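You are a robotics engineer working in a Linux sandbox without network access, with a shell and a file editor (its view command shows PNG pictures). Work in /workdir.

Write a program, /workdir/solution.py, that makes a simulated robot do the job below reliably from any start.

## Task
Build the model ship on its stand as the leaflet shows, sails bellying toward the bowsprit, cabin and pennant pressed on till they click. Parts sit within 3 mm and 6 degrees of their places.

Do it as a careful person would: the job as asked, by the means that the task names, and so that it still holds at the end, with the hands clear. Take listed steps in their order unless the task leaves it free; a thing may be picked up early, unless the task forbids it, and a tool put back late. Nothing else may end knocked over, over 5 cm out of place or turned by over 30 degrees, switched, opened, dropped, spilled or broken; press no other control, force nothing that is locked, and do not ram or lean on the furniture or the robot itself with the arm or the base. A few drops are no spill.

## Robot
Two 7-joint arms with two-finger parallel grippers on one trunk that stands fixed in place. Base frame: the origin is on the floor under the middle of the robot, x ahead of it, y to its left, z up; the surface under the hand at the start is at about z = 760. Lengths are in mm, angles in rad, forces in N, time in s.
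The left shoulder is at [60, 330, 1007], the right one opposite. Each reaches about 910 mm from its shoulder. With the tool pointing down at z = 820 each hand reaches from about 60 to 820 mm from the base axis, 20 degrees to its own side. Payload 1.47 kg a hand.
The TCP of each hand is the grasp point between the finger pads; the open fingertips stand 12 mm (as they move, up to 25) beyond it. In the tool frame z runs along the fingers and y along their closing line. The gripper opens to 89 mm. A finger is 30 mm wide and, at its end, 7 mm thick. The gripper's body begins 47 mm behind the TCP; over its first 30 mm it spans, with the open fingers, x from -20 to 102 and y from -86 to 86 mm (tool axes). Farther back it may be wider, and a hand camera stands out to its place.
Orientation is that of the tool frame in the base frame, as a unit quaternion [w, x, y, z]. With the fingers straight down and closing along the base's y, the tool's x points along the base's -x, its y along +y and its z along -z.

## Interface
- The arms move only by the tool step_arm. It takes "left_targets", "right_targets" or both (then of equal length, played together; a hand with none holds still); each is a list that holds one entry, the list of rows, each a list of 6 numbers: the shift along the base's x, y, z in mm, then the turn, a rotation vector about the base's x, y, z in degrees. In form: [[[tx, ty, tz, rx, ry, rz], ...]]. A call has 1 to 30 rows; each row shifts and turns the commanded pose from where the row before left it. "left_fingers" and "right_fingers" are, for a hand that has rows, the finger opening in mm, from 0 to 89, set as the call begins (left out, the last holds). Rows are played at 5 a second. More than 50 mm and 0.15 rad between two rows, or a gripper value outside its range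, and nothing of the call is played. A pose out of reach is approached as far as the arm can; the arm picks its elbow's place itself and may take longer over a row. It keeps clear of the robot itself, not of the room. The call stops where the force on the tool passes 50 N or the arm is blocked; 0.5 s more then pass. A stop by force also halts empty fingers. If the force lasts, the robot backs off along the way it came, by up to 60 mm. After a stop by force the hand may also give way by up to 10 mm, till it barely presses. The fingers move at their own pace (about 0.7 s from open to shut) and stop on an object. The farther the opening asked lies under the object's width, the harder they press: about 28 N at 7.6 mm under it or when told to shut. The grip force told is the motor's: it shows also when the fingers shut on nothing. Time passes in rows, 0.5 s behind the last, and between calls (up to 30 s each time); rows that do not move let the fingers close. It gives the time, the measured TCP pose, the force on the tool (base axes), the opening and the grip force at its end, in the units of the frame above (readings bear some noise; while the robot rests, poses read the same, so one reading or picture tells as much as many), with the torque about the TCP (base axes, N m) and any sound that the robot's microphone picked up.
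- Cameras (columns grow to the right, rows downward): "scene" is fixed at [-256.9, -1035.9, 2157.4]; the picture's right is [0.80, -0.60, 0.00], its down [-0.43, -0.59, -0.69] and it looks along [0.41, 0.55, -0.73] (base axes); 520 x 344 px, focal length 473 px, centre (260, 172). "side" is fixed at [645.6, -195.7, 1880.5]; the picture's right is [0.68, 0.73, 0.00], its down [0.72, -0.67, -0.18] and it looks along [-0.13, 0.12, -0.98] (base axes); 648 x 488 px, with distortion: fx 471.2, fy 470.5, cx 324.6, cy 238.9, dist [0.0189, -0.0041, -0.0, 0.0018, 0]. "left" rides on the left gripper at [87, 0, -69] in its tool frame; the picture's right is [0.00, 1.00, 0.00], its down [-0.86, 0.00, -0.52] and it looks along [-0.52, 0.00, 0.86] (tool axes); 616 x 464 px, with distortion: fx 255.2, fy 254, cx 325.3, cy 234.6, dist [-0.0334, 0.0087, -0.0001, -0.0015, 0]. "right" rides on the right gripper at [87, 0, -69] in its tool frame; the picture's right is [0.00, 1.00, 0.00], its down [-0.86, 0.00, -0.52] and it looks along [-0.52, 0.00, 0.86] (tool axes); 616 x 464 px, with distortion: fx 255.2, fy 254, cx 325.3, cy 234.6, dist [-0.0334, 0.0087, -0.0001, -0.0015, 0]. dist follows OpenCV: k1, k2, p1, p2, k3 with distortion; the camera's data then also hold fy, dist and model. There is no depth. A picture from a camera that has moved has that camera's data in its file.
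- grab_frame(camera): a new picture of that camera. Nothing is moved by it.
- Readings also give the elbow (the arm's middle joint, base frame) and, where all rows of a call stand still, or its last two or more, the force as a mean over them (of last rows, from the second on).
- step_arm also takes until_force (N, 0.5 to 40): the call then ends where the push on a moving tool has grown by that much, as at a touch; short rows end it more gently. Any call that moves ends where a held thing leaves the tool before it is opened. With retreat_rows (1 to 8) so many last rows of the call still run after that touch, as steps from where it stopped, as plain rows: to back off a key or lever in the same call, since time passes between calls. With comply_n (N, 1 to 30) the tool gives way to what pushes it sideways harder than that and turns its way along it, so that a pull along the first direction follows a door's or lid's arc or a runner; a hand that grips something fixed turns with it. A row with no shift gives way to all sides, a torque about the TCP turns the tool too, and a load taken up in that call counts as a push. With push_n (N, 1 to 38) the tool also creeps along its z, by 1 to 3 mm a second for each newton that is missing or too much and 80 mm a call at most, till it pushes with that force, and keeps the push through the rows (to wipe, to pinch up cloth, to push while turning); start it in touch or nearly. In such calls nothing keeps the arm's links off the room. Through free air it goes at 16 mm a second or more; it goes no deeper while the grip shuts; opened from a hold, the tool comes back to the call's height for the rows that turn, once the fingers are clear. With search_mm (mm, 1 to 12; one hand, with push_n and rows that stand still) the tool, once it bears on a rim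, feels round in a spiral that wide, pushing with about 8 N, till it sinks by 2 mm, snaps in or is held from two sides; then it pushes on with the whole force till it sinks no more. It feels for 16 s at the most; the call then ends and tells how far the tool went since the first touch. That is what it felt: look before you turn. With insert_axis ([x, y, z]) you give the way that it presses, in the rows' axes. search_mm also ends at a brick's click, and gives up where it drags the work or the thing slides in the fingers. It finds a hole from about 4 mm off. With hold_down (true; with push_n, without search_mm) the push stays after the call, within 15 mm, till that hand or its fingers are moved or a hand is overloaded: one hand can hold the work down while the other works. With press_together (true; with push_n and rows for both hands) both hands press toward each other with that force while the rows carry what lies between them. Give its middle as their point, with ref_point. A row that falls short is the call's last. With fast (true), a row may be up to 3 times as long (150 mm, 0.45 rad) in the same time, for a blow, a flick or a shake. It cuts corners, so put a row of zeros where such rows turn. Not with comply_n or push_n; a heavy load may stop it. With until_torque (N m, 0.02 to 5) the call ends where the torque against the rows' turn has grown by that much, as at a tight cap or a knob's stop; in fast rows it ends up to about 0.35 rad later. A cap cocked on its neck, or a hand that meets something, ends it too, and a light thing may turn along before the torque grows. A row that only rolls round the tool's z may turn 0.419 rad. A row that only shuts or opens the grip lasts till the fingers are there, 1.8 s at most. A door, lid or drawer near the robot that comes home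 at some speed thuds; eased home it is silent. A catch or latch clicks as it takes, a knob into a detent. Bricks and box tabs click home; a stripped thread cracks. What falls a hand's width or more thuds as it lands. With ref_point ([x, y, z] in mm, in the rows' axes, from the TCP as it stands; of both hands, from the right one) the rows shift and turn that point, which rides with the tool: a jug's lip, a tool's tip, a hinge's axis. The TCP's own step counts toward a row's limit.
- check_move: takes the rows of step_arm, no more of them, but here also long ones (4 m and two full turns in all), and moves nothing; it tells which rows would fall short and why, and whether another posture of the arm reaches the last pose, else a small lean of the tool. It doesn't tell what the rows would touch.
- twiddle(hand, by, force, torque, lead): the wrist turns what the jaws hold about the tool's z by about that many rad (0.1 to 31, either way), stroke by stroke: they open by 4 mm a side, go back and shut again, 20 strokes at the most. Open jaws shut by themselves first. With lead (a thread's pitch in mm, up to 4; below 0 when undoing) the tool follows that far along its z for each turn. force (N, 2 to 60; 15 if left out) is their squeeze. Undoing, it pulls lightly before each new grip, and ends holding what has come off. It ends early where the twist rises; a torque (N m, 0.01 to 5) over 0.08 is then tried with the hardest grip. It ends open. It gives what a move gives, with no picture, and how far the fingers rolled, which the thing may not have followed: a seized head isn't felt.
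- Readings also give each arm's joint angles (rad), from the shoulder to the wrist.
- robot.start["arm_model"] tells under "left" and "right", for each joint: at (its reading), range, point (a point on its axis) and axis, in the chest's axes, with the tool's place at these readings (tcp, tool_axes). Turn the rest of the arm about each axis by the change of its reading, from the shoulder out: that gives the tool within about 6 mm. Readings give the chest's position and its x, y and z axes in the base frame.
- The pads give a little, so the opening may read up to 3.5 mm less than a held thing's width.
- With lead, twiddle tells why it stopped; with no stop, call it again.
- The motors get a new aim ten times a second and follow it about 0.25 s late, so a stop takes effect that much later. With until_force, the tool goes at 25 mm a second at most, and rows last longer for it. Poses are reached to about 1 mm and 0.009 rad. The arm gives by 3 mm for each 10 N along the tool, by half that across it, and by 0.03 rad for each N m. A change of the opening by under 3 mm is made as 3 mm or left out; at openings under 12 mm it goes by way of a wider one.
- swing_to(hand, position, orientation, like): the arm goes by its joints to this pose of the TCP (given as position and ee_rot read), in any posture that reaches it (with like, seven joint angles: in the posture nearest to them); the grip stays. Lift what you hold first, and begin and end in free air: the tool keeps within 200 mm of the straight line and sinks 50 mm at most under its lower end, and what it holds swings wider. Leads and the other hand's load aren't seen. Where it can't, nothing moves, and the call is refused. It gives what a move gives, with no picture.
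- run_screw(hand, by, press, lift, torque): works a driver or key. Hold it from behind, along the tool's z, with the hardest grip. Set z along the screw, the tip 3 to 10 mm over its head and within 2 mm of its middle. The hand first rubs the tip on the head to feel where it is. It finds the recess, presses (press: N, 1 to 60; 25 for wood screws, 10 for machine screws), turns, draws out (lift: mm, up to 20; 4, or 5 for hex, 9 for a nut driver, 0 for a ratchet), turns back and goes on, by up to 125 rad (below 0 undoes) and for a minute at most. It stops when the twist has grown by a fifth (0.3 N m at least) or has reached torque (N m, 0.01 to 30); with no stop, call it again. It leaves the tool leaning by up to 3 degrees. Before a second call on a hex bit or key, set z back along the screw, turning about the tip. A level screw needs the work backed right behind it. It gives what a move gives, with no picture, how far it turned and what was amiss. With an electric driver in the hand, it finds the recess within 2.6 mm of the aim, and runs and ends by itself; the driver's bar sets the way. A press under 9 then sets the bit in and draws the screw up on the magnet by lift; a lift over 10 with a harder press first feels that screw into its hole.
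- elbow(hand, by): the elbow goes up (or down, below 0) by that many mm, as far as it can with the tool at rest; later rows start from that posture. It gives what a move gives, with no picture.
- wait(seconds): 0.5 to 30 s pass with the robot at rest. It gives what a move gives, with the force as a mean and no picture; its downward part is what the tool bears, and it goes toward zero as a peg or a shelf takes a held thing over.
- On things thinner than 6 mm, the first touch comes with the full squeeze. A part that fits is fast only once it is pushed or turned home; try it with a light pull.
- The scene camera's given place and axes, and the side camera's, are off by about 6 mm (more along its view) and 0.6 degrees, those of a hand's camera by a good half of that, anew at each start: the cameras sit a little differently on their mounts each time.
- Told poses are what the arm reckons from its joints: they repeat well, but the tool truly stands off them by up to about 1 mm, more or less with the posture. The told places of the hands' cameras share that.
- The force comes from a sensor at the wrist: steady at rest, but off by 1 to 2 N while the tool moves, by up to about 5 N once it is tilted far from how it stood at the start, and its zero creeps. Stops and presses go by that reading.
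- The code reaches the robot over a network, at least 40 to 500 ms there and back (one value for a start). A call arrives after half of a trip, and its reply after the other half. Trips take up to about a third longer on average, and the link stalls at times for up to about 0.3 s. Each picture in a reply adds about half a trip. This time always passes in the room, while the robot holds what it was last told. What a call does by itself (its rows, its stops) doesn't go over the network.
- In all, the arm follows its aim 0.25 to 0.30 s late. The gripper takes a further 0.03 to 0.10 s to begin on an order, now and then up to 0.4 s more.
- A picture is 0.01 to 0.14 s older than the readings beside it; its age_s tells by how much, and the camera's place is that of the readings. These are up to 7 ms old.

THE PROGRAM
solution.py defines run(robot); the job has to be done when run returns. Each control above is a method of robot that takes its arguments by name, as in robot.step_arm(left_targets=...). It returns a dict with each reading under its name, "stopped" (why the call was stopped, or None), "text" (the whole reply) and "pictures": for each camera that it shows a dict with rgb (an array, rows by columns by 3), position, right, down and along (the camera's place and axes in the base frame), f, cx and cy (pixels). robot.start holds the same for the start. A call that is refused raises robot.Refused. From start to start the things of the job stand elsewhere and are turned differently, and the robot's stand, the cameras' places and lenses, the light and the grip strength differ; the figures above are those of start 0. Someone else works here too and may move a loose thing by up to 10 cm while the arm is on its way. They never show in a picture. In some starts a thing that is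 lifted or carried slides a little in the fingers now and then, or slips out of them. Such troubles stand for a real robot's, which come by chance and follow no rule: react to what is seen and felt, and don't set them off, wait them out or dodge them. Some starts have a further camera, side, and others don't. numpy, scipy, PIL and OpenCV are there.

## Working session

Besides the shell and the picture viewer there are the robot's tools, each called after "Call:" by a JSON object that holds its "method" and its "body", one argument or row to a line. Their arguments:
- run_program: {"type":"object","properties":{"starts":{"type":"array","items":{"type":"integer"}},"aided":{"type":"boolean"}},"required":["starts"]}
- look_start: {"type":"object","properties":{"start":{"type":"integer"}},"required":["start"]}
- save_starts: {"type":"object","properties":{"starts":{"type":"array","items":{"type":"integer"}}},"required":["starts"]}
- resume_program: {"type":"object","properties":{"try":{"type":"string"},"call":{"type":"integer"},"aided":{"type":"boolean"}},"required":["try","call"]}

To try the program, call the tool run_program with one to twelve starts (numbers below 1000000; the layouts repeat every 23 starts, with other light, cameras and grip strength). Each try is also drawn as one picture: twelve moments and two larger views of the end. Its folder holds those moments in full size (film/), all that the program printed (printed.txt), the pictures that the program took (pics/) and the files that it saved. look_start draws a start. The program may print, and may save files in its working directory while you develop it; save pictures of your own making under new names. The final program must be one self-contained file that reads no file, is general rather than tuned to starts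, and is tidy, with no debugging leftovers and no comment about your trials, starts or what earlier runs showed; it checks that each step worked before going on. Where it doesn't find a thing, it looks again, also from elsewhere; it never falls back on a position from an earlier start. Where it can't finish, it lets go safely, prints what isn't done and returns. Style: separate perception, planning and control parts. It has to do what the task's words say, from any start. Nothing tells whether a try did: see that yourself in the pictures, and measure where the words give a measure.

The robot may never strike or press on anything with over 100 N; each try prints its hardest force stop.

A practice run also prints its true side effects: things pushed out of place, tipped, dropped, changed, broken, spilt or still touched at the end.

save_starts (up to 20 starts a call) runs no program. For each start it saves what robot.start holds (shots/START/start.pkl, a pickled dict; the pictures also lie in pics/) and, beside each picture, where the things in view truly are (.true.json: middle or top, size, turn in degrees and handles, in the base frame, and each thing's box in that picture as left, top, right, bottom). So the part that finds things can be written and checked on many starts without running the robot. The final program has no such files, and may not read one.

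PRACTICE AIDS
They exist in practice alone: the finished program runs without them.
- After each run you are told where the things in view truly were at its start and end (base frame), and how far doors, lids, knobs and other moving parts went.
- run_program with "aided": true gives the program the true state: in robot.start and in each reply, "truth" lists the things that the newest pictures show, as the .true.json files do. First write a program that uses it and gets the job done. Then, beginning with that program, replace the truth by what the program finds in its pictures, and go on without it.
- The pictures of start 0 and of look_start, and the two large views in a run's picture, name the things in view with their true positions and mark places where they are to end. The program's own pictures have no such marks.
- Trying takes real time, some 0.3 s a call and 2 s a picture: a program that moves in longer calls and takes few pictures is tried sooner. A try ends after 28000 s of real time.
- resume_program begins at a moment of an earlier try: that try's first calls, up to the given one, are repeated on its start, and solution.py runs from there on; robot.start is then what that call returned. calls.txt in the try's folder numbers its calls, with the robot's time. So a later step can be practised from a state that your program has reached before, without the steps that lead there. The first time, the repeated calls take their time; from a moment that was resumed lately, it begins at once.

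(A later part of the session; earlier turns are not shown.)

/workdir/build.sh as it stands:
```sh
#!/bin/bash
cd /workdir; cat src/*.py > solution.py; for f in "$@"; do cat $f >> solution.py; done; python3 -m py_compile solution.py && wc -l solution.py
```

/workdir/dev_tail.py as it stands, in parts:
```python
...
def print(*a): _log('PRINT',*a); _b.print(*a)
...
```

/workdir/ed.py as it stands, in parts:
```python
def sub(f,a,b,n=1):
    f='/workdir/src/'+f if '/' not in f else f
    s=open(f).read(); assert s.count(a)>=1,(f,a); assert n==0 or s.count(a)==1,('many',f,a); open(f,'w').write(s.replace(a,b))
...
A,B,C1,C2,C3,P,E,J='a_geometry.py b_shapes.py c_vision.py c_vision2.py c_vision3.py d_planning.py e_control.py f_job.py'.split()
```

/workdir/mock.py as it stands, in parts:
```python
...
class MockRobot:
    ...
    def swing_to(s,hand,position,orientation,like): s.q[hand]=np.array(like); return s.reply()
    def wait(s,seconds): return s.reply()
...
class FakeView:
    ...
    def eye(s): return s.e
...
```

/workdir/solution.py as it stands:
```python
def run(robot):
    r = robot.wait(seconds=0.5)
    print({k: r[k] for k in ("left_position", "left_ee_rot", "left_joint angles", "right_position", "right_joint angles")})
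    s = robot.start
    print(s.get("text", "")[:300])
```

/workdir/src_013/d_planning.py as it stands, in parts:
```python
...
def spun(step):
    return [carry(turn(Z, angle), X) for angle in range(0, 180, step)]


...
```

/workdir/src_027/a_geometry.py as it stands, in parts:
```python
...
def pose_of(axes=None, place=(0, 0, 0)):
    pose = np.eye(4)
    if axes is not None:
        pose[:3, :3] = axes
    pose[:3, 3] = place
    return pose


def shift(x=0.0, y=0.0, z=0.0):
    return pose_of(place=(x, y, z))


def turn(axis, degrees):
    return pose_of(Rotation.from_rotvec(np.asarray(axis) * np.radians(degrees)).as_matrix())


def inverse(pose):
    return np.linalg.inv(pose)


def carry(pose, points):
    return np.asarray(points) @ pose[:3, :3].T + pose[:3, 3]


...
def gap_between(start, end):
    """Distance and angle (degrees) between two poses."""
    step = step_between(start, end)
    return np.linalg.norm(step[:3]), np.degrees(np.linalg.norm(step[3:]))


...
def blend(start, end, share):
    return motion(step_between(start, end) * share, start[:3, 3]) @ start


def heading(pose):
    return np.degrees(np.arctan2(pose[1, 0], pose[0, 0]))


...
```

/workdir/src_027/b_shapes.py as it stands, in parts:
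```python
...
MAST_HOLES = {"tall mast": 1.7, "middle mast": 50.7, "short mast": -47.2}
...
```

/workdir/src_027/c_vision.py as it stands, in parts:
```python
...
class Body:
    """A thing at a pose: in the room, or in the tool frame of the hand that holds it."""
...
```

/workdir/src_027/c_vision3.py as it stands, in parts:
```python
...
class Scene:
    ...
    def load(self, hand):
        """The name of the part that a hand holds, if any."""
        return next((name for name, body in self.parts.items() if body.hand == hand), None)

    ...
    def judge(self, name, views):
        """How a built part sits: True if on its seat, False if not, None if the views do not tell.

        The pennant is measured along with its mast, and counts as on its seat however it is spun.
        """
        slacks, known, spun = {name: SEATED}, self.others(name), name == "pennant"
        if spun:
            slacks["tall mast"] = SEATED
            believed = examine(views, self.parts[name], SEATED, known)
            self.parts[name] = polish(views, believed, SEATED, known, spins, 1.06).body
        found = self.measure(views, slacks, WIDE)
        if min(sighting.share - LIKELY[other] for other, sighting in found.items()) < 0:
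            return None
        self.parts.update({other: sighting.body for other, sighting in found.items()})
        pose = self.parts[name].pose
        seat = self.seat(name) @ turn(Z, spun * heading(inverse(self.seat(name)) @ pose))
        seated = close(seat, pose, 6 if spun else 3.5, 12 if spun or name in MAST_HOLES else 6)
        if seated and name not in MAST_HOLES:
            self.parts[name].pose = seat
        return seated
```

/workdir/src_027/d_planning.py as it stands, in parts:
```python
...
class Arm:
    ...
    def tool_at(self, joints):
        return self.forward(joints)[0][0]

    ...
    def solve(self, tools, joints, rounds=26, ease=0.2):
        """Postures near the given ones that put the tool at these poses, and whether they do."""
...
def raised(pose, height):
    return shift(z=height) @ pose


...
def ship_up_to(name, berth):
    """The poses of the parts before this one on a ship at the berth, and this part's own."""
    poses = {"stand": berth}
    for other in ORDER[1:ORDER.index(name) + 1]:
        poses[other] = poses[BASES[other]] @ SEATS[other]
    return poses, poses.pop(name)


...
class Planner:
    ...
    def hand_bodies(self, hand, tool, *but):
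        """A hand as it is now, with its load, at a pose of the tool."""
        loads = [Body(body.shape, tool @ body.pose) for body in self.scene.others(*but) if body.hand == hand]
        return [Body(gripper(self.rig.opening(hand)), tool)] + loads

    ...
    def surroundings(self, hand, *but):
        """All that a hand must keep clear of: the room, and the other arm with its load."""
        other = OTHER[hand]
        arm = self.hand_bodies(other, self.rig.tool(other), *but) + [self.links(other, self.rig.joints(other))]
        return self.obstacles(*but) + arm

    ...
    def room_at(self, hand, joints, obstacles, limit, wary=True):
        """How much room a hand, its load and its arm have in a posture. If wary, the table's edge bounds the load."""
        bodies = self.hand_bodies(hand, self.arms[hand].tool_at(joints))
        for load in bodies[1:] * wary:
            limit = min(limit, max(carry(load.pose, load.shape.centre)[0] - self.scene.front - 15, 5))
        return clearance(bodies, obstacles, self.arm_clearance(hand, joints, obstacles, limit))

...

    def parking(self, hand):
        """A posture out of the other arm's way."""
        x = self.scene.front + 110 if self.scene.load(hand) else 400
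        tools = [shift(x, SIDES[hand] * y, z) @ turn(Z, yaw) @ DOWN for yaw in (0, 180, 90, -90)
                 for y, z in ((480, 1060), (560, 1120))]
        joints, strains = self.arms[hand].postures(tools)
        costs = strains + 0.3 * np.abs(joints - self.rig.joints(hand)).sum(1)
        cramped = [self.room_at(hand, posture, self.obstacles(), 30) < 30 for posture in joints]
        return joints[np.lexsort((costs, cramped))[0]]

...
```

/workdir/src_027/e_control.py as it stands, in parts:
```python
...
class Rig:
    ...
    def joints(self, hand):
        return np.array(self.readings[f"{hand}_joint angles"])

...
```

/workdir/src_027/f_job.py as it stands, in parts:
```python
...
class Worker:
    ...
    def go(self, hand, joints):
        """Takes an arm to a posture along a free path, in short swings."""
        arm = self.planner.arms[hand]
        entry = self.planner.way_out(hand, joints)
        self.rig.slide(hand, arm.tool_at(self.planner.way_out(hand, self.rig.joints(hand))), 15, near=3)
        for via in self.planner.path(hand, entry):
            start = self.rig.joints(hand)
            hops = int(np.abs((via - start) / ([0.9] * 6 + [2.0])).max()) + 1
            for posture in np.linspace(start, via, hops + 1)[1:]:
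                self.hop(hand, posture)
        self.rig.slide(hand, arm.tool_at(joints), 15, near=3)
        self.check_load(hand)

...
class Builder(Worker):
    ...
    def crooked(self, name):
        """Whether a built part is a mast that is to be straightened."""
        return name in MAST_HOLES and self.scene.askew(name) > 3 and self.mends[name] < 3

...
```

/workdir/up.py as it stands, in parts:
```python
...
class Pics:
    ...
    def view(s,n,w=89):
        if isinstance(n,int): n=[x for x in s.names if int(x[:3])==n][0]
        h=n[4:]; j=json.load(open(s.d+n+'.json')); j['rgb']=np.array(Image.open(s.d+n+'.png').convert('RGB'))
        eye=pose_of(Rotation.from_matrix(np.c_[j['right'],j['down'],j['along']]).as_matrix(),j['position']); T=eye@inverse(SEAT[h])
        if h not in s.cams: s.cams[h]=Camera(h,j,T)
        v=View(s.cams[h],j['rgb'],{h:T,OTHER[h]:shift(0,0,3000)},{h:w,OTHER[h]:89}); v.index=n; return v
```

Call:
{"method": "resume_program", "body": {
  "try": "027_start105",
  "call": 356,
  "aided": true
}}

```text
start 105: the program ran to its end; ended at 624 s after 1 calls; force stops 0; side effects: ship main is still touched; picture: runs/029_start105/film.png
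truly, at the start (base frame, mm): ship stand middle [659.0, 14.0, 784.0], turned -173.0 degrees; ship hull middle [675.0, 360.0, 796.0], turned -90.0 degrees; short mast middle [545.0, -114.0, 779.0], turned -138.0 degrees; tall mast middle [689.0, -8.0, 798.0], turned 89.0 degrees; middle mast middle [713.0, -262.0, 778.0], turned 126.0 degrees; bowsprit middle [488.0, 455.0, 799.0], turned 123.0 degrees; stern cabin middle [565.0, 501.0, 782.0], turned 113.0 degrees; pennant cap middle [578.0, 306.0, 789.0], turned 65.0 degrees; ship parts board middle [605.0, -248.0, 774.0], turned -93.0 degrees; ship parts board middle [615.0, 355.0, 771.0], turned -90.0 degrees
truly, at the end (base frame, mm): ship stand middle [540.0, 92.0, 784.0], turned -90.0 degrees; ship hull middle [540.0, 93.0, 823.0], turned -91.0 degrees; short mast middle [545.0, -114.0, 779.0], turned -138.0 degrees; tall mast middle [555.0, -141.0, 973.0], turned 163.0 degrees; middle mast middle [713.0, -262.0, 778.0], turned 126.0 degrees; bowsprit middle [538.0, -24.0, 870.0], turned -91.0 degrees; stern cabin middle [541.0, 187.0, 853.0], turned 90.0 degrees; pennant cap middle [578.0, 306.0, 789.0], turned 65.0 degrees; ship parts board middle [605.0, -248.0, 774.0], turned -93.0 degrees; leaflet middle [880.0, 30.0, 893.0], turned -90.0 degrees; side plate middle [580.0, -690.0, 770.0], turned -90.0 degrees
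{'left_position': [579.9, -58.5, 1024.3], 'left_ee_rot': [0.513, 0.844, -0.157, -0.016], 'left_joint angles': [0.237, 0.48, 0.131, 1.546, 1.11, 1.225, -0.49], 'right_position': [400.7, -559.0, 1119.2], 'right_joint angles': [-0.468, -0.211, -0.106, 1.827, -0.023, 1.531, 0.998]}
time: 623.1
left_position: [579.6, -58.8, 1024.3]
left_ee_rot: [0.513, 0.844, -0.156, -0.017]
left_force: [0.6, -0.1, 0.2]
left_wrist_torque: [0.07, 0.01, -0.08]
left_gripper_width: 16.0
left_gripper_force: 28.0
left_joint angles: [0.237, 0.478, 0.133, 1.548, 1.11, 1.225, -0.49]
left_elbow: [235.0,
```

Call:
{"method": "resume_program", "body": {
  "try": "027_start105",
  "call": 357,
  "aided": true
}}

```text
start 105: the program ran to its end; ended at 627 s after 1 calls; force stops 0; side effects: ship main is still touched; picture: runs/030_start105/film.png
truly, at the start (base frame, mm): ship stand middle [659.0, 14.0, 784.0], turned -173.0 degrees; ship hull middle [675.0, 360.0, 796.0], turned -90.0 degrees; short mast middle [545.0, -114.0, 779.0], turned -138.0 degrees; tall mast middle [689.0, -8.0, 798.0], turned 89.0 degrees; middle mast middle [713.0, -262.0, 778.0], turned 126.0 degrees; bowsprit middle [488.0, 455.0, 799.0], turned 123.0 degrees; stern cabin middle [565.0, 501.0, 782.0], turned 113.0 degrees; pennant cap middle [578.0, 306.0, 789.0], turned 65.0 degrees; ship parts board middle [605.0, -248.0, 774.0], turned -93.0 degrees; ship parts board middle [615.0, 355.0, 771.0], turned -90.0 degrees
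truly, at the end (base frame, mm): ship stand middle [540.0, 92.0, 784.0], turned -90.0 degrees; ship hull middle [537.0, 93.0, 824.0], turned -90.0 degrees; short mast middle [545.0, -114.0, 779.0], turned -138.0 degrees; tall mast middle [531.0, 12.0, 979.0], turned -124.0 degrees; middle mast middle [713.0, -262.0, 778.0], turned 126.0 degrees; bowsprit middle [526.0, -21.0, 875.0], turned -98.0 degrees; stern cabin middle [533.0, 187.0, 854.0], turned 91.0 degrees; pennant cap middle [578.0, 306.0, 789.0], turned 65.0 degrees; leaflet middle [880.0, 30.0, 893.0], turned -90.0 degrees; side plate middle [580.0, -690.0, 770.0], turned -90.0 degrees; ship parts board middle [615.0, 355.0, 771.0], turned -90.0 degrees; ship parts board middle [605.0, -248.0, 774.0], turned -93.0 degrees
{'left_position': [552.6, 65.2, 1060.4], 'left_ee_rot': [0.086, 0.85, 0.479, -0.201], 'left_joint angles': [0.267, 0.394, 0.061, 1.293, 0.394, 1.602, 1.335], 'right_position': [400.8, -559.0, 1119.2], 'right_joint angles': [-0.468, -0.211, -0.106, 1.827, -0.023, 1.531, 0.998]}
time: 626.0
left_position: [552.8, 65.4, 1060.4]
left_ee_rot: [0.086, 0.849, 0.481, -0.202]
left_force: [2.6, -1.2, 0.7]
left_wrist_torque: [-0.28, -0.29, 0.23]
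left_gripper_width: 18.8
left_gripper_force: 28.0
left_joint angles: [0.267, 0.394, 0.061, 1.293, 0.394, 1.602, 1.337]
left_elbow: [215.0,
```

```bash
cd /workdir; cat runs/030_start105/printed.txt
```

```text
{'left_position': [552.6, 65.2, 1060.4], 'left_ee_rot': [0.086, 0.85, 0.479, -0.201], 'left_joint angles': [0.267, 0.394, 0.061, 1.293, 0.394, 1.602, 1.335], 'right_position': [400.8, -559.0, 1119.2], 'right_joint angles': [-0.468, -0.211, -0.106, 1.827, -0.023, 1.531, 0.998]}
time: 626.0
left_position: [552.8, 65.4, 1060.4]
left_ee_rot: [0.086, 0.849, 0.481, -0.202]
left_force: [2.6, -1.2, 0.7]
left_wrist_torque: [-0.28, -0.29, 0.23]
left_gripper_width: 18.8
left_gripper_force: 28.0
left_joint angles: [0.267, 0.394, 0.061, 1.293, 0.394, 1.602, 1.337]
left_elbow: [215.0, 
```

Call:
{"method": "save_starts", "body": {
  "starts": [105]
}}

```text
shots/105: start.pkl, pics/000_scene.true.json, pics/000_right.true.json, pics/000_left.true.json, pics/000_side.true.json
```

```bash
cd /workdir && export OMP_NUM_THREADS=1 OPENBLAS_NUM_THREADS=1 && cat > t54.py <<'EOF'
from up import *
st=pickle.load(open('shots/105/start.pkl','rb')); arm=Arm(st,'left')
q0=np.array([0.237, 0.48, 0.131, 1.546, 1.11, 1.225, -0.49]); q1=np.array([0.267, 0.394, 0.061, 1.293, 0.394, 1.602, 1.335])
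berth=shift(540,92,TABLE)@turn(Z,-90); poses,seat=ship_up_to('tall mast',berth)
P=Pics('027',105); T=P.view(412).tools['left']
inhand=inverse(T)@raised(seat,DEPTHS['tall mast']+8); print(inhand)
B={n:Body(SHAPES[n],p) for n,p in poses.items()}
print(np.abs(q1-q0)@LEVERS)
for s in np.linspace(0,1,21):
    T=arm.tool_at(q0+(q1-q0)*s); m=Body(SHAPES['tall mast'],T@inhand)
    print('%.2f'%s,T[:3,3],carry(m.pose,(0,0,-17)),carry(m.pose,m.shape.centre),[round(float(gap(m,B[n],80)),1) for n in ('bowsprit','hull')])
T0,T1=arm.tool_at(q0),arm.tool_at(q1)
print('cartesian')
for s in np.linspace(0,1,21):
    T=blend(T0,T1,s); m=Body(SHAPES['tall mast'],T@inhand)
    print('%.2f'%s,T[:3,3],carry(m.pose,(0,0,-17)),[round(float(gap(m,B[n],80)),1) for n in ('bowsprit','hull')])
EOF
python3 t54.py; grep -n "class Shape" -A62 src/a_geometry.py
```

```text
[[ -1.     0.01   0.    -0.71]
 [  0.01   1.    -0.01   0.21]
 [ -0.    -0.01  -1.   190.83]
 [  0.     0.     0.     1.  ]]
827.3000000000001
0.00 [ 580.34  -58.4  1024.4 ] [ 540.66 -237.29  926.35] [ 554.67 -142.96  971.14] [80.0, 80.0]
0.05 [ 577.38  -55.36 1026.58] [ 534.53 -230.89  923.89] [ 549.81 -138.17  971.56] [80.0, 80.0]
0.10 [ 574.55  -51.97 1028.59] [ 528.78 -223.89  921.15] [ 545.23 -132.95  971.76] [80.0, 80.0]
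0.15 [ 571.87  -48.23 1030.44] [ 523.45 -216.29  918.17] [ 540.96 -127.29  971.8 ] [80.0, 80.0]
0.20 [ 569.35  -44.14 1032.17] [ 518.54 -208.1   915.  ] [ 537.   -121.21  971.68] [72.8, 80.0]
0.25 [ 566.99  -39.69 1033.78] [ 514.08 -199.33  911.67] [ 533.37 -114.72  971.44] [66.1, 80.0]
0.30 [ 564.8   -34.9  1035.31] [ 510.06 -189.98  908.24] [ 530.08 -107.82  971.1 ] [61.0, 80.0]
0.35 [ 562.8   -29.77 1036.78] [ 506.5  -180.07  904.74] [ 527.13 -100.53  970.7 ] [55.8, 80.0]
0.40 [ 560.98  -24.3  1038.21] [ 503.4  -169.61  901.23] [524.53 -92.85 970.25] [49.2, 80.0]
0.45 [ 559.35  -18.5  1039.63] [ 500.76 -158.6   897.74] [522.27 -84.79 969.8 ] [42.9, 80.0]
0.50 [ 557.9   -12.37 1041.06] [ 498.57 -147.07  894.33] [520.37 -76.37 969.35] [37.8, 75.9]
0.55 [ 556.64   -5.92 1042.52] [ 496.83 -135.02  891.03] [518.81 -67.58 968.95] [37.5, 70.6]
0.60 [ 555.57    0.84 1044.04] [ 495.54 -122.47  887.89] [517.6  -58.45 968.62] [41.4, 67.5]
0.65 [ 554.67    7.92 1045.64] [ 494.66 -109.44  884.95] [516.72 -48.97 968.38] [43.9, 67.0]
0.70 [ 553.95   15.28 1047.34] [494.2  -95.94 882.26] [516.17 -39.16 968.26] [38.2, 66.5]
0.75 [ 553.39   22.94 1049.17] [494.13 -82.   879.85] [515.93 -29.02 968.29] [31.4, 57.0]
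0.80 [ 552.99   30.88 1051.15] [494.43 -67.62 877.77] [516.   -18.57 968.49] [28.1, 48.4]
0.85 [ 552.73   39.08 1053.3 ] [495.08 -52.84 876.04] [516.35  -7.8  968.9 ] [27.4, 40.9]
0.90 [ 552.61   47.54 1055.64] [496.05 -37.68 874.72] [516.97   3.27 969.53] [24.4, 36.3]
0.95 [ 552.6    56.24 1058.18] [497.31 -22.14 873.82] [517.84  14.63 970.4 ] [22.3, 34.9]
1.00 [ 552.7    65.18 1060.96] [498.82  -6.27 873.38] [518.94  26.28 971.56] [23.3, 34.0]
cartesian
0.00 [ 580.34  -58.4  1024.4 ] [ 540.66 -237.29  926.35] [80.0, 80.0]
0.05 [ 578.96  -52.22 1026.23] [ 543.22 -228.4   921.94] [80.0, 80.0]
0.10 [ 577.57  -46.04 1028.06] [ 545.34 -219.04  917.5 ] [80.0, 80.0]
0.15 [ 576.19  -39.86 1029.88] [ 547.   -209.24  913.05] [76.1, 80.0]
0.20 [ 574.81  -33.68 1031.71] [ 548.18 -199.03  908.65] [67.8, 80.0]
0.25 [ 573.43  -27.5  1033.54] [ 548.88 -188.42  904.33] [59.8, 80.0]
0.30 [ 572.05  -21.32 1035.37] [ 549.06 -177.45  900.13] [51.4, 80.0]
0.35 [ 570.67  -15.14 1037.19] [ 548.73 -166.15  896.1 ] [43.0, 80.0]
0.40 [ 569.28   -8.96 1039.02] [ 547.87 -154.55  892.26] [36.0, 76.0]
0.45 [ 567.9    -2.78 1040.85] [ 546.48 -142.69  888.66] [28.5, 68.6]
0.50 [ 566.52    3.39 1042.68] [ 544.57 -130.6   885.34] [22.2, 62.7]
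0.55 [ 565.14    9.57 1044.51] [ 542.13 -118.33  882.32] [17.5, 59.3]
0.60 [ 563.76   15.75 1046.33] [ 539.18 -105.91  879.64] [12.2, 58.2]
0.65 [ 562.37   21.93 1048.16] [535.72 -93.39 877.33] [15.1, 55.8]
0.70 [ 560.99   28.11 1049.99] [531.76 -80.8  875.42] [10.6, 47.4]
0.75 [ 559.61   34.29 1051.82] [527.33 -68.19 873.92] [6.4, 42.5]
0.80 [ 558.23   40.47 1053.65] [522.44 -55.6  872.86] [3.8, 35.1]
0.85 [ 556.85   46.65 1055.47] [517.12 -43.07 872.27] [6.8, 31.6]
0.90 [ 555.47   52.83 1057.3 ] [511.39 -30.65 872.15] [11.3, 31.2]
0.95 [ 554.08   59.   1059.13] [505.28 -18.37 872.52] [15.9, 32.1]
1.00 [ 552.7    65.18 1060.96] [498.82  -6.27 873.38] [23.3, 34.0]
120:class Shape:
121-    """A rigid thing made of convex pieces."""
122-
123-    def __init__(self, pieces):
124-        self.pieces = pieces
125-        planes, self.first_plane, ends, sides, owner = [], [], [], [], []
126-        for index, piece in enumerate(pieces):
127-            hull = ConvexHull(piece.points)
128-            _, kept, face = np.unique(hull.equations.round(4), axis=0,
129-                                      return_index=True, return_inverse=True)
130-            face = face.ravel() + len(planes)
131-            self.first_plane.append(len(planes))
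132-            planes.extend(hull.equations[kept])
133-            for one, corners in enumerate(hull.simplices):
134-                for corner, other in enumerate(hull.neighbors[one]):
135-                    if one < other and face[one] != face[other]:
136-                        ends.append(piece.points[np.delete(corners, corner)])
137-                        sides.append((face[one], face[other]))
138-                        owner.append(index)
139-        self.planes = np.array(planes, np.float32)
140-        self.edge_ends, self.edge_sides, self.edge_piece = map(np.array, (ends, sides, owner))
141-        self.exact = np.array([piece.exact for piece in pieces])
142-        self.corners = np.vstack([piece.points for piece in pieces])
143-        self.centre = (self.corners.min(0) + self.corners.max(0)) / 2
144-        self.half_size = self.corners.max(0) - self.centre
145-        self.radius = np.linalg.norm(self.corners - self.centre, axis=1).max()
146-        low, high = (np.array([end(piece.points, 0) for piece in pieces], np.float32) for end in (np.min, np.max))
147-        self.piece_centres, self.piece_halves = (low + high) / 2, (high - low) / 2
148-
149-    def cast(self, origin, rays):
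150-        """For rays from one origin: how far each goes till it hits, and which piece it hits."""
151-        reach = np.full(len(rays), np.inf)
152-        piece = np.zeros(len(rays), int)
153-        near = np.linalg.norm(np.cross(unit(rays), self.centre - origin), axis=1) < self.radius
154-        if near.any():
155-            slope = rays[near].astype(np.float32) @ self.planes[:, :3].T
156-            slope[np.abs(slope) < 1e-9] = 1e-9
157-            cross = -(self.planes @ np.r_[origin, 1]).astype(np.float32) / slope
158-            enter = np.maximum.reduceat(np.where(slope < 0, cross, -np.inf), self.first_plane, axis=1)
159-            leave = np.minimum.reduceat(np.where(slope > 0, cross, np.inf), self.first_plane, axis=1)
160-            enter[(enter > leave) | (enter <= 0)] = np.inf
161-            reach[near], piece[near] = enter.min(1), enter.argmin(1)
162-        return reach, piece
163-
164-    def distance(self, points):
165-        """How far points are from the thing at least; below zero inside it."""
166-        height = np.asarray(points, np.float32) @ self.planes[:, :3].T + self.planes[:, 3]
167-        return np.maximum.reduceat(height, self.first_plane, axis=1).min(1)
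168-
169-    @cached_property
170-    def bulk(self):
171-        """About where the thing's centre of mass is."""
172-        return np.average(self.piece_centres, 0, [ConvexHull(piece.points).volume for piece in self.pieces])
173-
174-    @cached_property
175-    def wire(self):
176-        """Points along all edges."""
177-        spacing = max(2.0, self.radius / 45)
178-        points = np.vstack([np.linspace(start, end, int(np.linalg.norm(end - start) / spacing) + 2)
179-                            for start, end in self.edge_ends])
180-        thinned = np.unique((points / spacing).round(), axis=0, return_index=True)[1]
181-        return np.vstack([points[thinned], self.corners[ConvexHull(self.corners).vertices]])
182-
```

View /workdir/runs/030_start105/film.png

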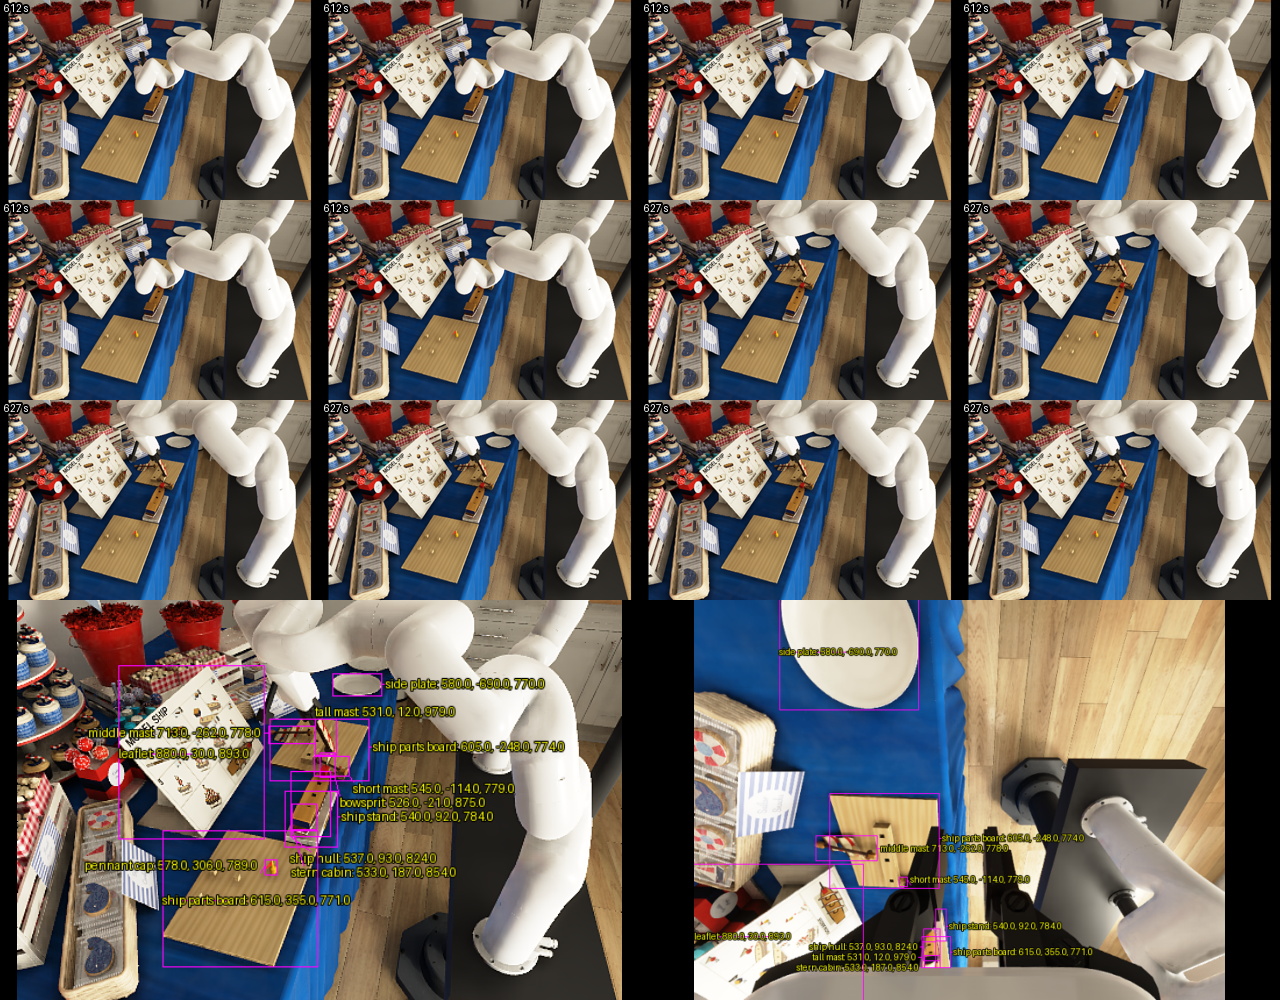

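```bash
cd /workdir && cat src/*.py > solution.py && cat >> solution.py <<'EOF'

def run(robot):
    np.set_printoptions(precision=1, suppress=True)
    import pickle
    st=dict(robot.start)
    model=MODEL
    st.update(model)
    arm=Arm(st,'left')
    q0=np.array([0.237, 0.48, 0.131, 1.546, 1.11, 1.225, -0.49]); q1=np.array([0.267, 0.394, 0.061, 1.293, 0.394, 1.602, 1.335])
    now=[robot.wait(seconds=0.5)['time']]
    def sw(q):
        T=arm.tool_at(q); o=np.roll(Rotation.from_matrix(T[:3,:3]).as_quat(),1)
        r=robot.swing_to(hand='left',position=T[:3,3].tolist(),orientation=o.tolist(),like=list(map(float,q)))
        dt=r['time']-now[0]; now[0]=r['time']; return r,round(dt,1)
    def leg(a,b,n,tag):
        R=[sw(q) for q in np.linspace(a,b,n+1)[1:]]; r=R[-1][0]
        g=robot.grab_frame(camera='scene'); now[0]=robot.wait(seconds=0.5)['time']
        print(tag,n,[x[1] for x in R],r['left_force'],r['left_gripper_width'],[(t['centre'],t['yaw']) for t in g['truth'] if t['name']=='bowsprit'], r['text'][-200:] if n==1 else '')
    leg(q0,q1,4,'go'); leg(q1,q0,4,'back')
    leg(q0,q1,2,'go'); leg(q1,q0,4,'back')
    q2=q1.copy(); q2[6]=q0[6]+1.0
    leg(q0,q2,1,'less roll'); leg(q2,q0,4,'back')
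    leg(q0,q1,1,'go')
EOF
python3 - <<'EOF'
import pickle
s=pickle.load(open('/workdir/shots/105/start.pkl','rb'))
open('/workdir/solution.py','a').write('\nMODEL=%r\n'%{k:s[k] for k in ('arm_model','chest axes','chest position')})
EOF
python3 -m py_compile solution.py; tail -c 300 solution.py
```

```text
.0]], 'slides': [False, False, False, False, False, False, False], 'tcp': [438.0, -149.4, 9.8], 'tool_axes': [[-1.0, 0.0004, 0.0002], [0.0004, 1.0, -0.0001], [-0.0002, -0.0001, -1.0]]}}, 'chest axes': [[1.0, -0.0002, 0.0], [0.0002, 1.0, 0.0], [0.0, 0.0, 1.0]], 'chest position': [-0.0, 0.0, 1007.0]}
```

Call:
{"method": "resume_program", "body": {
  "try": "027_start105",
  "call": 356,
  "aided": true
}}

```text
start 105: the program ran to its end; ended at 662 s after 35 calls; force stops 0; side effects: ship main is still touched; picture: runs/032_start105/film.png
truly, at the start (base frame, mm): ship stand middle [659.0, 14.0, 784.0], turned -173.0 degrees; ship hull middle [675.0, 360.0, 796.0], turned -90.0 degrees; short mast middle [545.0, -114.0, 779.0], turned -138.0 degrees; tall mast middle [689.0, -8.0, 798.0], turned 89.0 degrees; middle mast middle [713.0, -262.0, 778.0], turned 126.0 degrees; bowsprit middle [488.0, 455.0, 799.0], turned 123.0 degrees; stern cabin middle [565.0, 501.0, 782.0], turned 113.0 degrees; pennant cap middle [578.0, 306.0, 789.0], turned 65.0 degrees; ship parts board middle [605.0, -248.0, 774.0], turned -93.0 degrees; ship parts board middle [615.0, 355.0, 771.0], turned -90.0 degrees
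truly, at the end (base frame, mm): ship stand middle [540.0, 92.0, 784.0], turned -90.0 degrees; ship hull middle [540.0, 93.0, 823.0], turned -90.0 degrees; short mast middle [545.0, -114.0, 779.0], turned -138.0 degrees; tall mast middle [528.0, 40.0, 966.0], turned -131.0 degrees; middle mast middle [713.0, -262.0, 778.0], turned 126.0 degrees; bowsprit middle [539.0, -24.0, 870.0], turned -91.0 degrees; stern cabin middle [541.0, 187.0, 853.0], turned 91.0 degrees; pennant cap middle [578.0, 306.0, 789.0], turned 65.0 degrees; leaflet middle [880.0, 30.0, 893.0], turned -90.0 degrees; side plate middle [580.0, -690.0, 770.0], turned -90.0 degrees; ship parts board middle [615.0, 355.0, 771.0], turned -90.0 degrees; ship parts board middle [605.0, -248.0, 774.0], turned -93.0 degrees
go 4 [1.4, 1.3, 1.3, 1.4] [0.1, -0.2, -0.5] 16.0 [([538.0, -24.0, 870.0], -91.0)] 
back 4 [1.4, 1.3, 1.4, 1.3] [0.6, -0.1, 0.3] 16.0 [([538.0, -24.0, 870.0], -91.0)] 
go 2 [1.8, 1.8] [0.5, 0.1, 0.4] 16.0 [([538.0, -24.0, 870.0], -91.0)] 
back 4 [1.4, 1.3, 1.3, 1.4] [0.1, 0.2, -0.1] 16.0 [([538.0, -24.0, 870.0], -91.0)] 
less roll 1 [2.0] [0.4, 0.4, -0.1] 16.0 [([538.0, -24.0, 870.0], -91.0)] nt angles: [-0.468, -0.211, -0.106, 1.827, -0.023, 1.531, 0.998]
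right_elbow: [47.9, -329.9, 1304.0]
chest position: [-0.0, 0.0, 1007.0]
chest axes: [[1.0, 0.0, 0.0], [0.0, 1.0, 0.0], [0.0, 0.0, 1.0]]
back 4 [1.1, 1.1, 1.1, 1.1] [0.1, 0.2, 0.1] 16.0 [([538.0, -24.0, 870.0], -91.0)] 
go 1 [2.9] [1.2, -0.1, 0.0] 16.0 [([539.0, -24.0, 870.0], -91.0)] nt angles: [-0.468, -0.211, -0.106, 1.827, -0.023, 1.531, 0.998]
right_elbow: [47.9, -329.9, 1304.0]
chest position: [-0.0, 0.0, 1007.0]
chest axes: [[1.0, 0.0, 0.0], [0.0, 1.0, 0.0], [0.0, 0.0, 1.0]]
```

```bash
cd /workdir && cat src/*.py > solution.py && cat >> solution.py <<'EOF'

def run(robot):
    np.set_printoptions(precision=1, suppress=True)
    st=dict(robot.start); st.update(MODEL)
    arm=Arm(st,'left')
    q0=np.array([0.237, 0.48, 0.131, 1.546, 1.11, 1.225, -0.49]); q1=np.array([0.267, 0.394, 0.061, 1.293, 0.394, 1.602, 1.335])
    now=[robot.wait(seconds=0.5)['time']]
    def sw(q):
        T=arm.tool_at(q); o=np.roll(Rotation.from_matrix(T[:3,:3]).as_quat(),1)
        r=robot.swing_to(hand='left',position=T[:3,3].tolist(),orientation=o.tolist(),like=list(map(float,q)))
        dt=r['time']-now[0]; now[0]=r['time']; return r,round(dt,2)
    def leg(a,b,n,tag):
        R=[sw(q) for q in np.linspace(a,b,n+1)[1:]]; r=R[-1][0]
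        g=robot.grab_frame(camera='scene'); now[0]=robot.wait(seconds=0.5)['time']
        T=pose_of(Rotation.from_quat(np.roll(r['left_ee_rot'],-1)).as_matrix(),r['left_position'])
        print(tag,n,R[-1][1],r['left_gripper_width'],[(t['centre'],t['yaw']) for t in g['truth'] if t['name']=='bowsprit'],[carry(inverse(T),t['centre']) for t in g['truth'] if t['name']=='tall mast'])
    def moved(q,d): return arm.solve(shift(*d)@arm.tool_at(q),q,rounds=10,ease=0)[0][0]
    # timing of pure motions, high up
    h=moved(q0,(0,0,100)); sw(h)
    for j,d in ((6,1.5),(4,-0.8),(0,0.5)):
        q=h.copy(); q[j]+=d; print('joint',j+1,d,sw(q)[1],sw(h)[1],np.array(gap_between(arm.tool_at(h),arm.tool_at(q))))
    for d in ((0,0,100),(-45,0,0),(-30,0,0),(-15,0,0),(0,0,0)):
        a,b=moved(q0,d),moved(q1,d); sw(a); leg(a,b,1,str(d))
        if any(d):
            for q in np.linspace(b,a,5)[1:]: sw(q)
EOF
python3 - <<'EOF'
import pickle
s=pickle.load(open('/workdir/shots/105/start.pkl','rb'))
open('/workdir/solution.py','a').write('\nMODEL=%r\n'%{k:s[k] for k in ('arm_model','chest axes','chest position')})
EOF
python3 -m py_compile solution.py
```

```text
(no output)
```

Call:
{"method": "resume_program", "body": {
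  "try": "027_start105",
  "call": 356,
  "aided": true
}}

```text
start 105: the program ran to its end; ended at 685 s after 44 calls; force stops 0; side effects: ship main is still touched; picture: runs/033_start105/film.png
truly, at the start (base frame, mm): ship stand middle [659.0, 14.0, 784.0], turned -173.0 degrees; ship hull middle [675.0, 360.0, 796.0], turned -90.0 degrees; short mast middle [545.0, -114.0, 779.0], turned -138.0 degrees; tall mast middle [689.0, -8.0, 798.0], turned 89.0 degrees; middle mast middle [713.0, -262.0, 778.0], turned 126.0 degrees; bowsprit middle [488.0, 455.0, 799.0], turned 123.0 degrees; stern cabin middle [565.0, 501.0, 782.0], turned 113.0 degrees; pennant cap middle [578.0, 306.0, 789.0], turned 65.0 degrees; ship parts board middle [605.0, -248.0, 774.0], turned -93.0 degrees; ship parts board middle [615.0, 355.0, 771.0], turned -90.0 degrees
truly, at the end (base frame, mm): ship stand middle [540.0, 92.0, 784.0], turned -90.0 degrees; ship hull middle [537.0, 93.0, 824.0], turned -90.0 degrees; short mast middle [545.0, -114.0, 779.0], turned -138.0 degrees; tall mast middle [532.0, 11.0, 978.0], turned -125.0 degrees; middle mast middle [713.0, -262.0, 778.0], turned 126.0 degrees; bowsprit middle [526.0, -22.0, 873.0], turned -98.0 degrees; stern cabin middle [533.0, 187.0, 854.0], turned 91.0 degrees; pennant cap middle [578.0, 306.0, 789.0], turned 65.0 degrees; leaflet middle [880.0, 30.0, 893.0], turned -90.0 degrees; side plate middle [580.0, -690.0, 770.0], turned -90.0 degrees; ship parts board middle [615.0, 355.0, 771.0], turned -90.0 degrees; ship parts board middle [605.0, -248.0, 774.0], turned -93.0 degrees
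joint 7 1.5 2.5 2.5 [ 0.  85.9]
joint 5 -0.8 1.7 1.7 [173.4  45.8]
joint 1 0.5 2.2 1.5 [321.3  28.6]
(0, 0, 100) 1 2.9 16.0 [([538.0, -24.0, 870.0], -91.0)] [array([ -5.7,  -4.5, 100.8])]
(-45, 0, 0) 1 3.0 16.0 [([538.0, -24.0, 870.0], -91.0)] [array([ -7.3,  -3.8, 100.3])]
(-30, 0, 0) 1 2.9 16.0 [([538.0, -24.0, 870.0], -91.0)] [array([ -6.6,  -4.2, 101.1])]
(-15, 0, 0) 1 2.9 16.0 [([538.0, -24.0, 870.0], -91.0)] [array([ -6.6,  -4. , 100.4])]
(0, 0, 0) 1 2.9 18.8 [([526.0, -22.0, 873.0], -99.0)] [array([-17.6,  12.7,  99.6])]
```

```bash
cd /workdir && export OMP_NUM_THREADS=1 OPENBLAS_NUM_THREADS=1 && cat ed.py && cat > e19.py <<'EOF'
from ed import *
sub(P,'''    def parking(self, hand):''','''    def hops(self, hand, start, end):
        """Postures on the joints' straight way, for one swing each.

        A swing may stray toward the tool's straight way, so that must be close compared with the room there.
        """
        arm, obstacles, middle = self.arms[hand], self.surroundings(hand), (start + end) / 2
        corners = np.vstack([carry(body.pose, body.shape.corners) for body in self.hand_bodies(hand, np.eye(4))])
        beeline = blend(arm.tool_at(start), arm.tool_at(end), 0.5)
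        stray = np.linalg.norm(carry(beeline, corners) - carry(arm.tool_at(middle), corners), axis=1).max()
        rooms = (self.room_at(hand, joints, obstacles, 3 * stray + 1, False) for joints in np.linspace(start, end, 9))
        if np.all(np.abs(end - start) < [0.9] * 6 + [2.0]) and (stray < 4 or all(room > 3 * stray for room in rooms)):
            return [end]
        return self.hops(hand, start, middle) + self.hops(hand, middle, end)

    def parking(self, hand):''')
sub(J,'''            start = self.rig.joints(hand)
            hops = int(np.abs((via - start) / ([0.9] * 6 + [2.0])).max()) + 1
            for posture in np.linspace(start, via, hops + 1)[1:]:
''','''            for posture in self.planner.hops(hand, self.rig.joints(hand), via):
''')
sub(J,'''        """Whether a built part is a mast that is to be straightened."""
        return name in MAST_HOLES and self''','''        """Whether a built part has play in its place and is to be straightened."""
        return name in ("bowsprit", *MAST_HOLES) and self''')
sub(C3,'''        The pennant is measured along with its mast, and counts as on its seat however it is spun.
''','''        The pennant is measured along with its mast. It and the bowsprit count as on their seats however they
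        are turned there.
''')
sub(C3,'''        pose = self.parts[name].pose
        seat = self.seat(name) @ turn(Z, spun * heading(inverse(self.seat(name)) @ pose))
''','''        pose, seat = self.parts[name].pose, self.seat(name)
        if spun or name == "bowsprit":
            seat = seat @ turn(Z, heading(inverse(seat) @ pose))
''')
EOF
python3 e19.py && ./build.sh && grep -h "JUDGE bowsprit" runs/02[0-6]_start*/log.txt | awk '{$1="";$2="";print}' | head -70; (timeout 560 python3 mock.py 0 > /tmp/m0.txt 2>&1 & timeout 560 python3 mock.py 13 > /tmp/m4.txt 2>&1; wait); tail -5 /tmp/m0.txt /tmp/m4.txt
```

```text
def sub(f,a,b,n=1):
    f='/workdir/src/'+f if '/' not in f else f
    s=open(f).read(); assert s.count(a)>=1,(f,a); assert n==0 or s.count(a)==1,('many',f,a); open(f,'w').write(s.replace(a,b))
def cut(f,a,b,new):
    "replace from a up to (not including) b"
    f='/workdir/src/'+f; s=open(f).read(); i=s.index(a); j=s.index(b,i+1); open(f,'w').write(s[:i]+new+s[j:])
A,B,C1,C2,C3,P,E,J='a_geometry.py b_shapes.py c_vision.py c_vision2.py c_vision3.py d_planning.py e_control.py f_job.py'.split()
2722 solution.py
  JUDGE bowsprit True off seat [-0.6 0.4 0.3 0.3 -0.7 1. ]
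  JUDGE bowsprit True off seat [ 0.7 -0.3 1.3 0.1 -0.2 0.8]
  JUDGE bowsprit True off seat [-0.6 -0.1 0. -0.8 -0.2 -0.4]
  JUDGE bowsprit True off seat [-0.6 -0. -0.1 0.7 -0.1 -0.2]
  JUDGE bowsprit True off seat [ 0.9 0.3 0.1 -0.9 -0.7 -0.2]
  JUDGE bowsprit True off seat [-0.8 -0.1 -0. -0.1 0.6 -0.2]
  JUDGE bowsprit True off seat [-0.9 0.2 0. -0.3 -0.4 0.2]
  JUDGE bowsprit True off seat [ 0.1 0.1 0.1 -0.6 -0.1 -0.4]
  JUDGE bowsprit True off seat [-0.3 0.2 -0.4 -0.3 0.1 -0.3]
  JUDGE bowsprit True off seat [-0.5 -0.2 -1. -0.5 -0.2 -0.9]
  JUDGE bowsprit True off seat [ 0. -0.3 -0.3 -1. -0.2 -1.2]
  JUDGE bowsprit True off seat [-0.9 0.2 0.3 -0.3 0.5 -0.2]
  JUDGE bowsprit True off seat [-0.2 0.4 0.3 -0.5 0.1 0.2]
  JUDGE bowsprit True off seat [-0.1 0.2 -0.2 -0.1 -0.3 -0.2]
  JUDGE bowsprit True off seat [ 0.7 -0.2 0.3 0.1 -0.8 -1.3]
  JUDGE bowsprit True off seat [ 0.3 0.2 0.3 -0.4 -0.1 -1. ]
  JUDGE bowsprit True off seat [ 0.6 0.1 0.3 -0.6 -0.6 0.8]
  JUDGE bowsprit True off seat [ 0.1 -0.3 0.8 0.2 -0.6 0.6]
  JUDGE bowsprit True off seat [-0.6 0.2 -0.3 -0.6 -0.4 -0. ]
  JUDGE bowsprit True off seat [-0.4 -0.5 -0.1 -0.2 0.2 0.4]
  JUDGE bowsprit True off seat [-0.5 0.3 0.1 0.3 -0.6 -0.1]
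  JUDGE bowsprit True off seat [-0.4 0.2 0.7 0.3 -0.4 0.6]
  JUDGE bowsprit True off seat [-0.3 -0.7 0.2 -0.8 -0.1 0.1]
  JUDGE bowsprit True off seat [ 0.4 -0.7 -0.5 -0.3 -0.1 0.3]
  JUDGE bowsprit True off seat [-0.3 -0.2 0. -0.5 -0.1 -0.3]
  JUDGE bowsprit True off seat [-0.2 -0.3 -0.1 -0.2 0.1 -0.2]
  JUDGE bowsprit True off seat [ 0.1 0.1 0.3 -0.3 -0.3 -0.2]
  JUDGE bowsprit True off seat [ 0.5 0.7 -0.5 0.9 -0. 0.3]
  JUDGE bowsprit True off seat [ 1.4 -0. 1.1 0.3 -1.1 -0.8]
  JUDGE bowsprit True off seat [-0. 0.1 0.9 -0.8 0.4 -0.3]
  JUDGE bowsprit True off seat [-0.5 0.2 -0.1 -0.5 -0.1 -0.2]
  JUDGE bowsprit True off seat [-0. -0.1 -0.1 -0.3 0.2 0. ]
  JUDGE bowsprit True off seat [ 0.3 -0.2 0.7 -0.5 -0.1 -2.2]
  JUDGE bowsprit True off seat [ 0.7 0.1 0.3 0.9 0.6 -0.9]
  JUDGE bowsprit True off seat [ 0.4 -0.3 0.6 -0.2 -0.7 -0.7]
  JUDGE bowsprit True off seat [-0.2 0.1 -0.4 -0.5 0.5 -0.3]tail: option used in invalid context -- 5
```

```bash
cd /workdir && export OMP_NUM_THREADS=1 OPENBLAS_NUM_THREADS=1 && cat /tmp/m0.txt /tmp/m4.txt; cat mkres.py; cat hook.py; sed -n 30,80p mock.py
```

```text
0 [582. -59.] st:R0.7 hu:L0.2/0.1 ca:L1.3/0.1 bo:R1.0/0.8 ta:R3.6w7.2 >:L0.2@507,-279,916/0.2 sh:R4.2w7.2 >:L0.2@540,-308,894/0.2 mi:R0.4w7.6 >:L0.6@506,-256,924/0.6 pe:R2.8/2.7 [OK] 344 calls 99s
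13 [538.  84.] ASIDE( ta:R2.9w16.0) ASIDE( sh:R1.3w7.6) st:L0.7 hu:L0.1/0.0 ca:L0.1/0.1 bo:L1.0/0.9 ta:L3.1w16.0/0.8 sh:R0.5w7.6 >:L0.2@701,52,868/0.2 mi:R0.1w7.6 >:L0.0@697,95,923/0.0 pe:L1.1/1.0 [OK] 378 calls 132s
"mkres.py RUN START CALL [extra.py]: solution.py that takes up a dev run's state at a call (for resume_program)"
import sys,pickle,glob,base64,zlib,os
D=pickle.load(open(glob.glob(f'/workdir/runs/{sys.argv[1]}_start{sys.argv[2]}/dev.pkl')[0],'rb')); c=int(sys.argv[3]); S=D['states'][c]; print(S['step'])
blob=base64.b64encode(zlib.compress(pickle.dumps((D['start'],S)))).decode()
open('res.py','w').write('''
import base64 as _b64, zlib as _z
_ST,_S=_pickle.loads(_z.decompress(_b64.b64decode("%s")))
def _hook(b): pass
def _run(robot):
    now=dict(robot.start); _START.clear(); _START.update(_ST); _N[0]=%d
    class R:
        start=_ST
        def __getattr__(s,n): return getattr(robot,n)
    b=Builder(R()); _B[0]=b; b.rig.readings.update(_S['readings']); b.rig.readings.update(now); b.rig.aims={h:b.rig.tool(h) for h in HANDS}
    sc=b.scene; sc.furnish([Body(SHAPES['board'],P) for P in _S['boards']],_S['back']); b.berth=_S['berth']; sc.built=list(_S['built']); sc.lost=dict(_S['lost'])
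    sc.parts.update({n:Body(SHAPES[n],P,h) for n,(P,h) in _S['parts'].items()}); b.planner.tried=list(_S['tried']); b.clicked,b.presses,b.misses,b.moves=_S['book'][:4]
    b.grasps={(n if n in HANDS else sc.parts[n].hand if n in sc.parts else None):Grasp(**g) for n,g in _S['grasps'].items()}
    for h,c in _S['cams'].items(): cam=b.rig.cameras[h]; cam.error,cam.gain=c[:2]
    b.survey=lambda: _hook(b); b.build()
_CAP=%d
'''%(blob,c,c+500))
os.system('./build.sh dev_tail.py res.py '+' '.join(sys.argv[4:]))
def _hook(b):
    b.inspect()
    SEATS['pennant']=SEATS['pennant']@turn(Z,22)
    h=b.straighten('pennant'); b.check('pennant',h); raise SystemExit('done')
    def eye(s): return s.e
class MockScene(Scene):
    def locate(s,*a,**k): return True
    locate_ship=review=align=judge=locate
    def track(s,*a): return False
    def askew(s,n): return 0
    def sight(s,n,*a): return Sighting(s.parts[n],1,100)
class MockBuilder(Builder):
    def __init__(s,r): super().__init__(r); s.scene=s.planner.scene=MockScene(); s.rig.view=lambda h:FakeView(s.rig,h); s.rig.press=s.press; s.rig.touch=s.touch
    def press(s,*a): s.rig.clicks+=1
    def touch(s,h,T,f,p):
        up={0.8:6,1.0:10}.get(p,0); s.rig.slide(h,raised(T,up)); return up
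    def survey(s):
        L=layout(s.n); sc=s.scene; sc.furnish([Body(SHAPES['board'],P) for P in L['boards']],L['back'])
        sc.parts.update({k:Body(SHAPES[k],P) for k,P in L['parts'].items()})
        for h in HANDS: s.rig.slide(h,shift(*SURVEY[h][-1])@DOWN,45)
    def take(s,name,o):
        T=s.planner.arms[o.hand].forward(o.joints)[0][0]; g=s.scene.parts[name].hand
        s.note+=' %s:%s%.1f'%(name[:2] if not g else '>',o.hand[0].upper(),o.cost)+('w%.1f'%o.grasp.width if 'mast' in name and not g else '')+('@%d,%d,%d'%tuple(T[:3,3]) if g else ''); return super().take(name,o)
    def grip(s,name,h,g,T): s.rig.robot.width=g.width; super().grip(name,h,g,T); s.rig.robot.width=0
    def line_up(s,name,o): s.note+='/%.1f'%o.cost; return super().line_up(name,o)
    def lay_aside(s,name,*a): s.note+=' ASIDE('; super().lay_aside(name,*a); s.note+=')'
def one(n):
    r=MockRobot(n%23); b=MockBuilder(r); b.n=n; b.note=''; t=time.time()
    def pr(x):
        tb=sys.exc_info()[2]; b.note+=' ['+x[:60]+(str([f.name for f in traceback.extract_tb(tb)][3:]) if tb else '')+']'
    lib.print=pr; lib.PATIENCE=3
    try: b.build()
    except Exception as e: b.note+=' CRASH '+traceback.format_exc()[-500:]
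    return '%d %s%s %d calls %.0fs'%(n,None if b.berth is None else b.berth[:2,3].round(),b.note.replace('The ship is built.','OK'),r.calls,time.time()-t)
if __name__=='__main__':
    for o in Pool(2).imap(one,[int(a) for a in sys.argv[1:]] or range(23)): print(o,flush=True)
```

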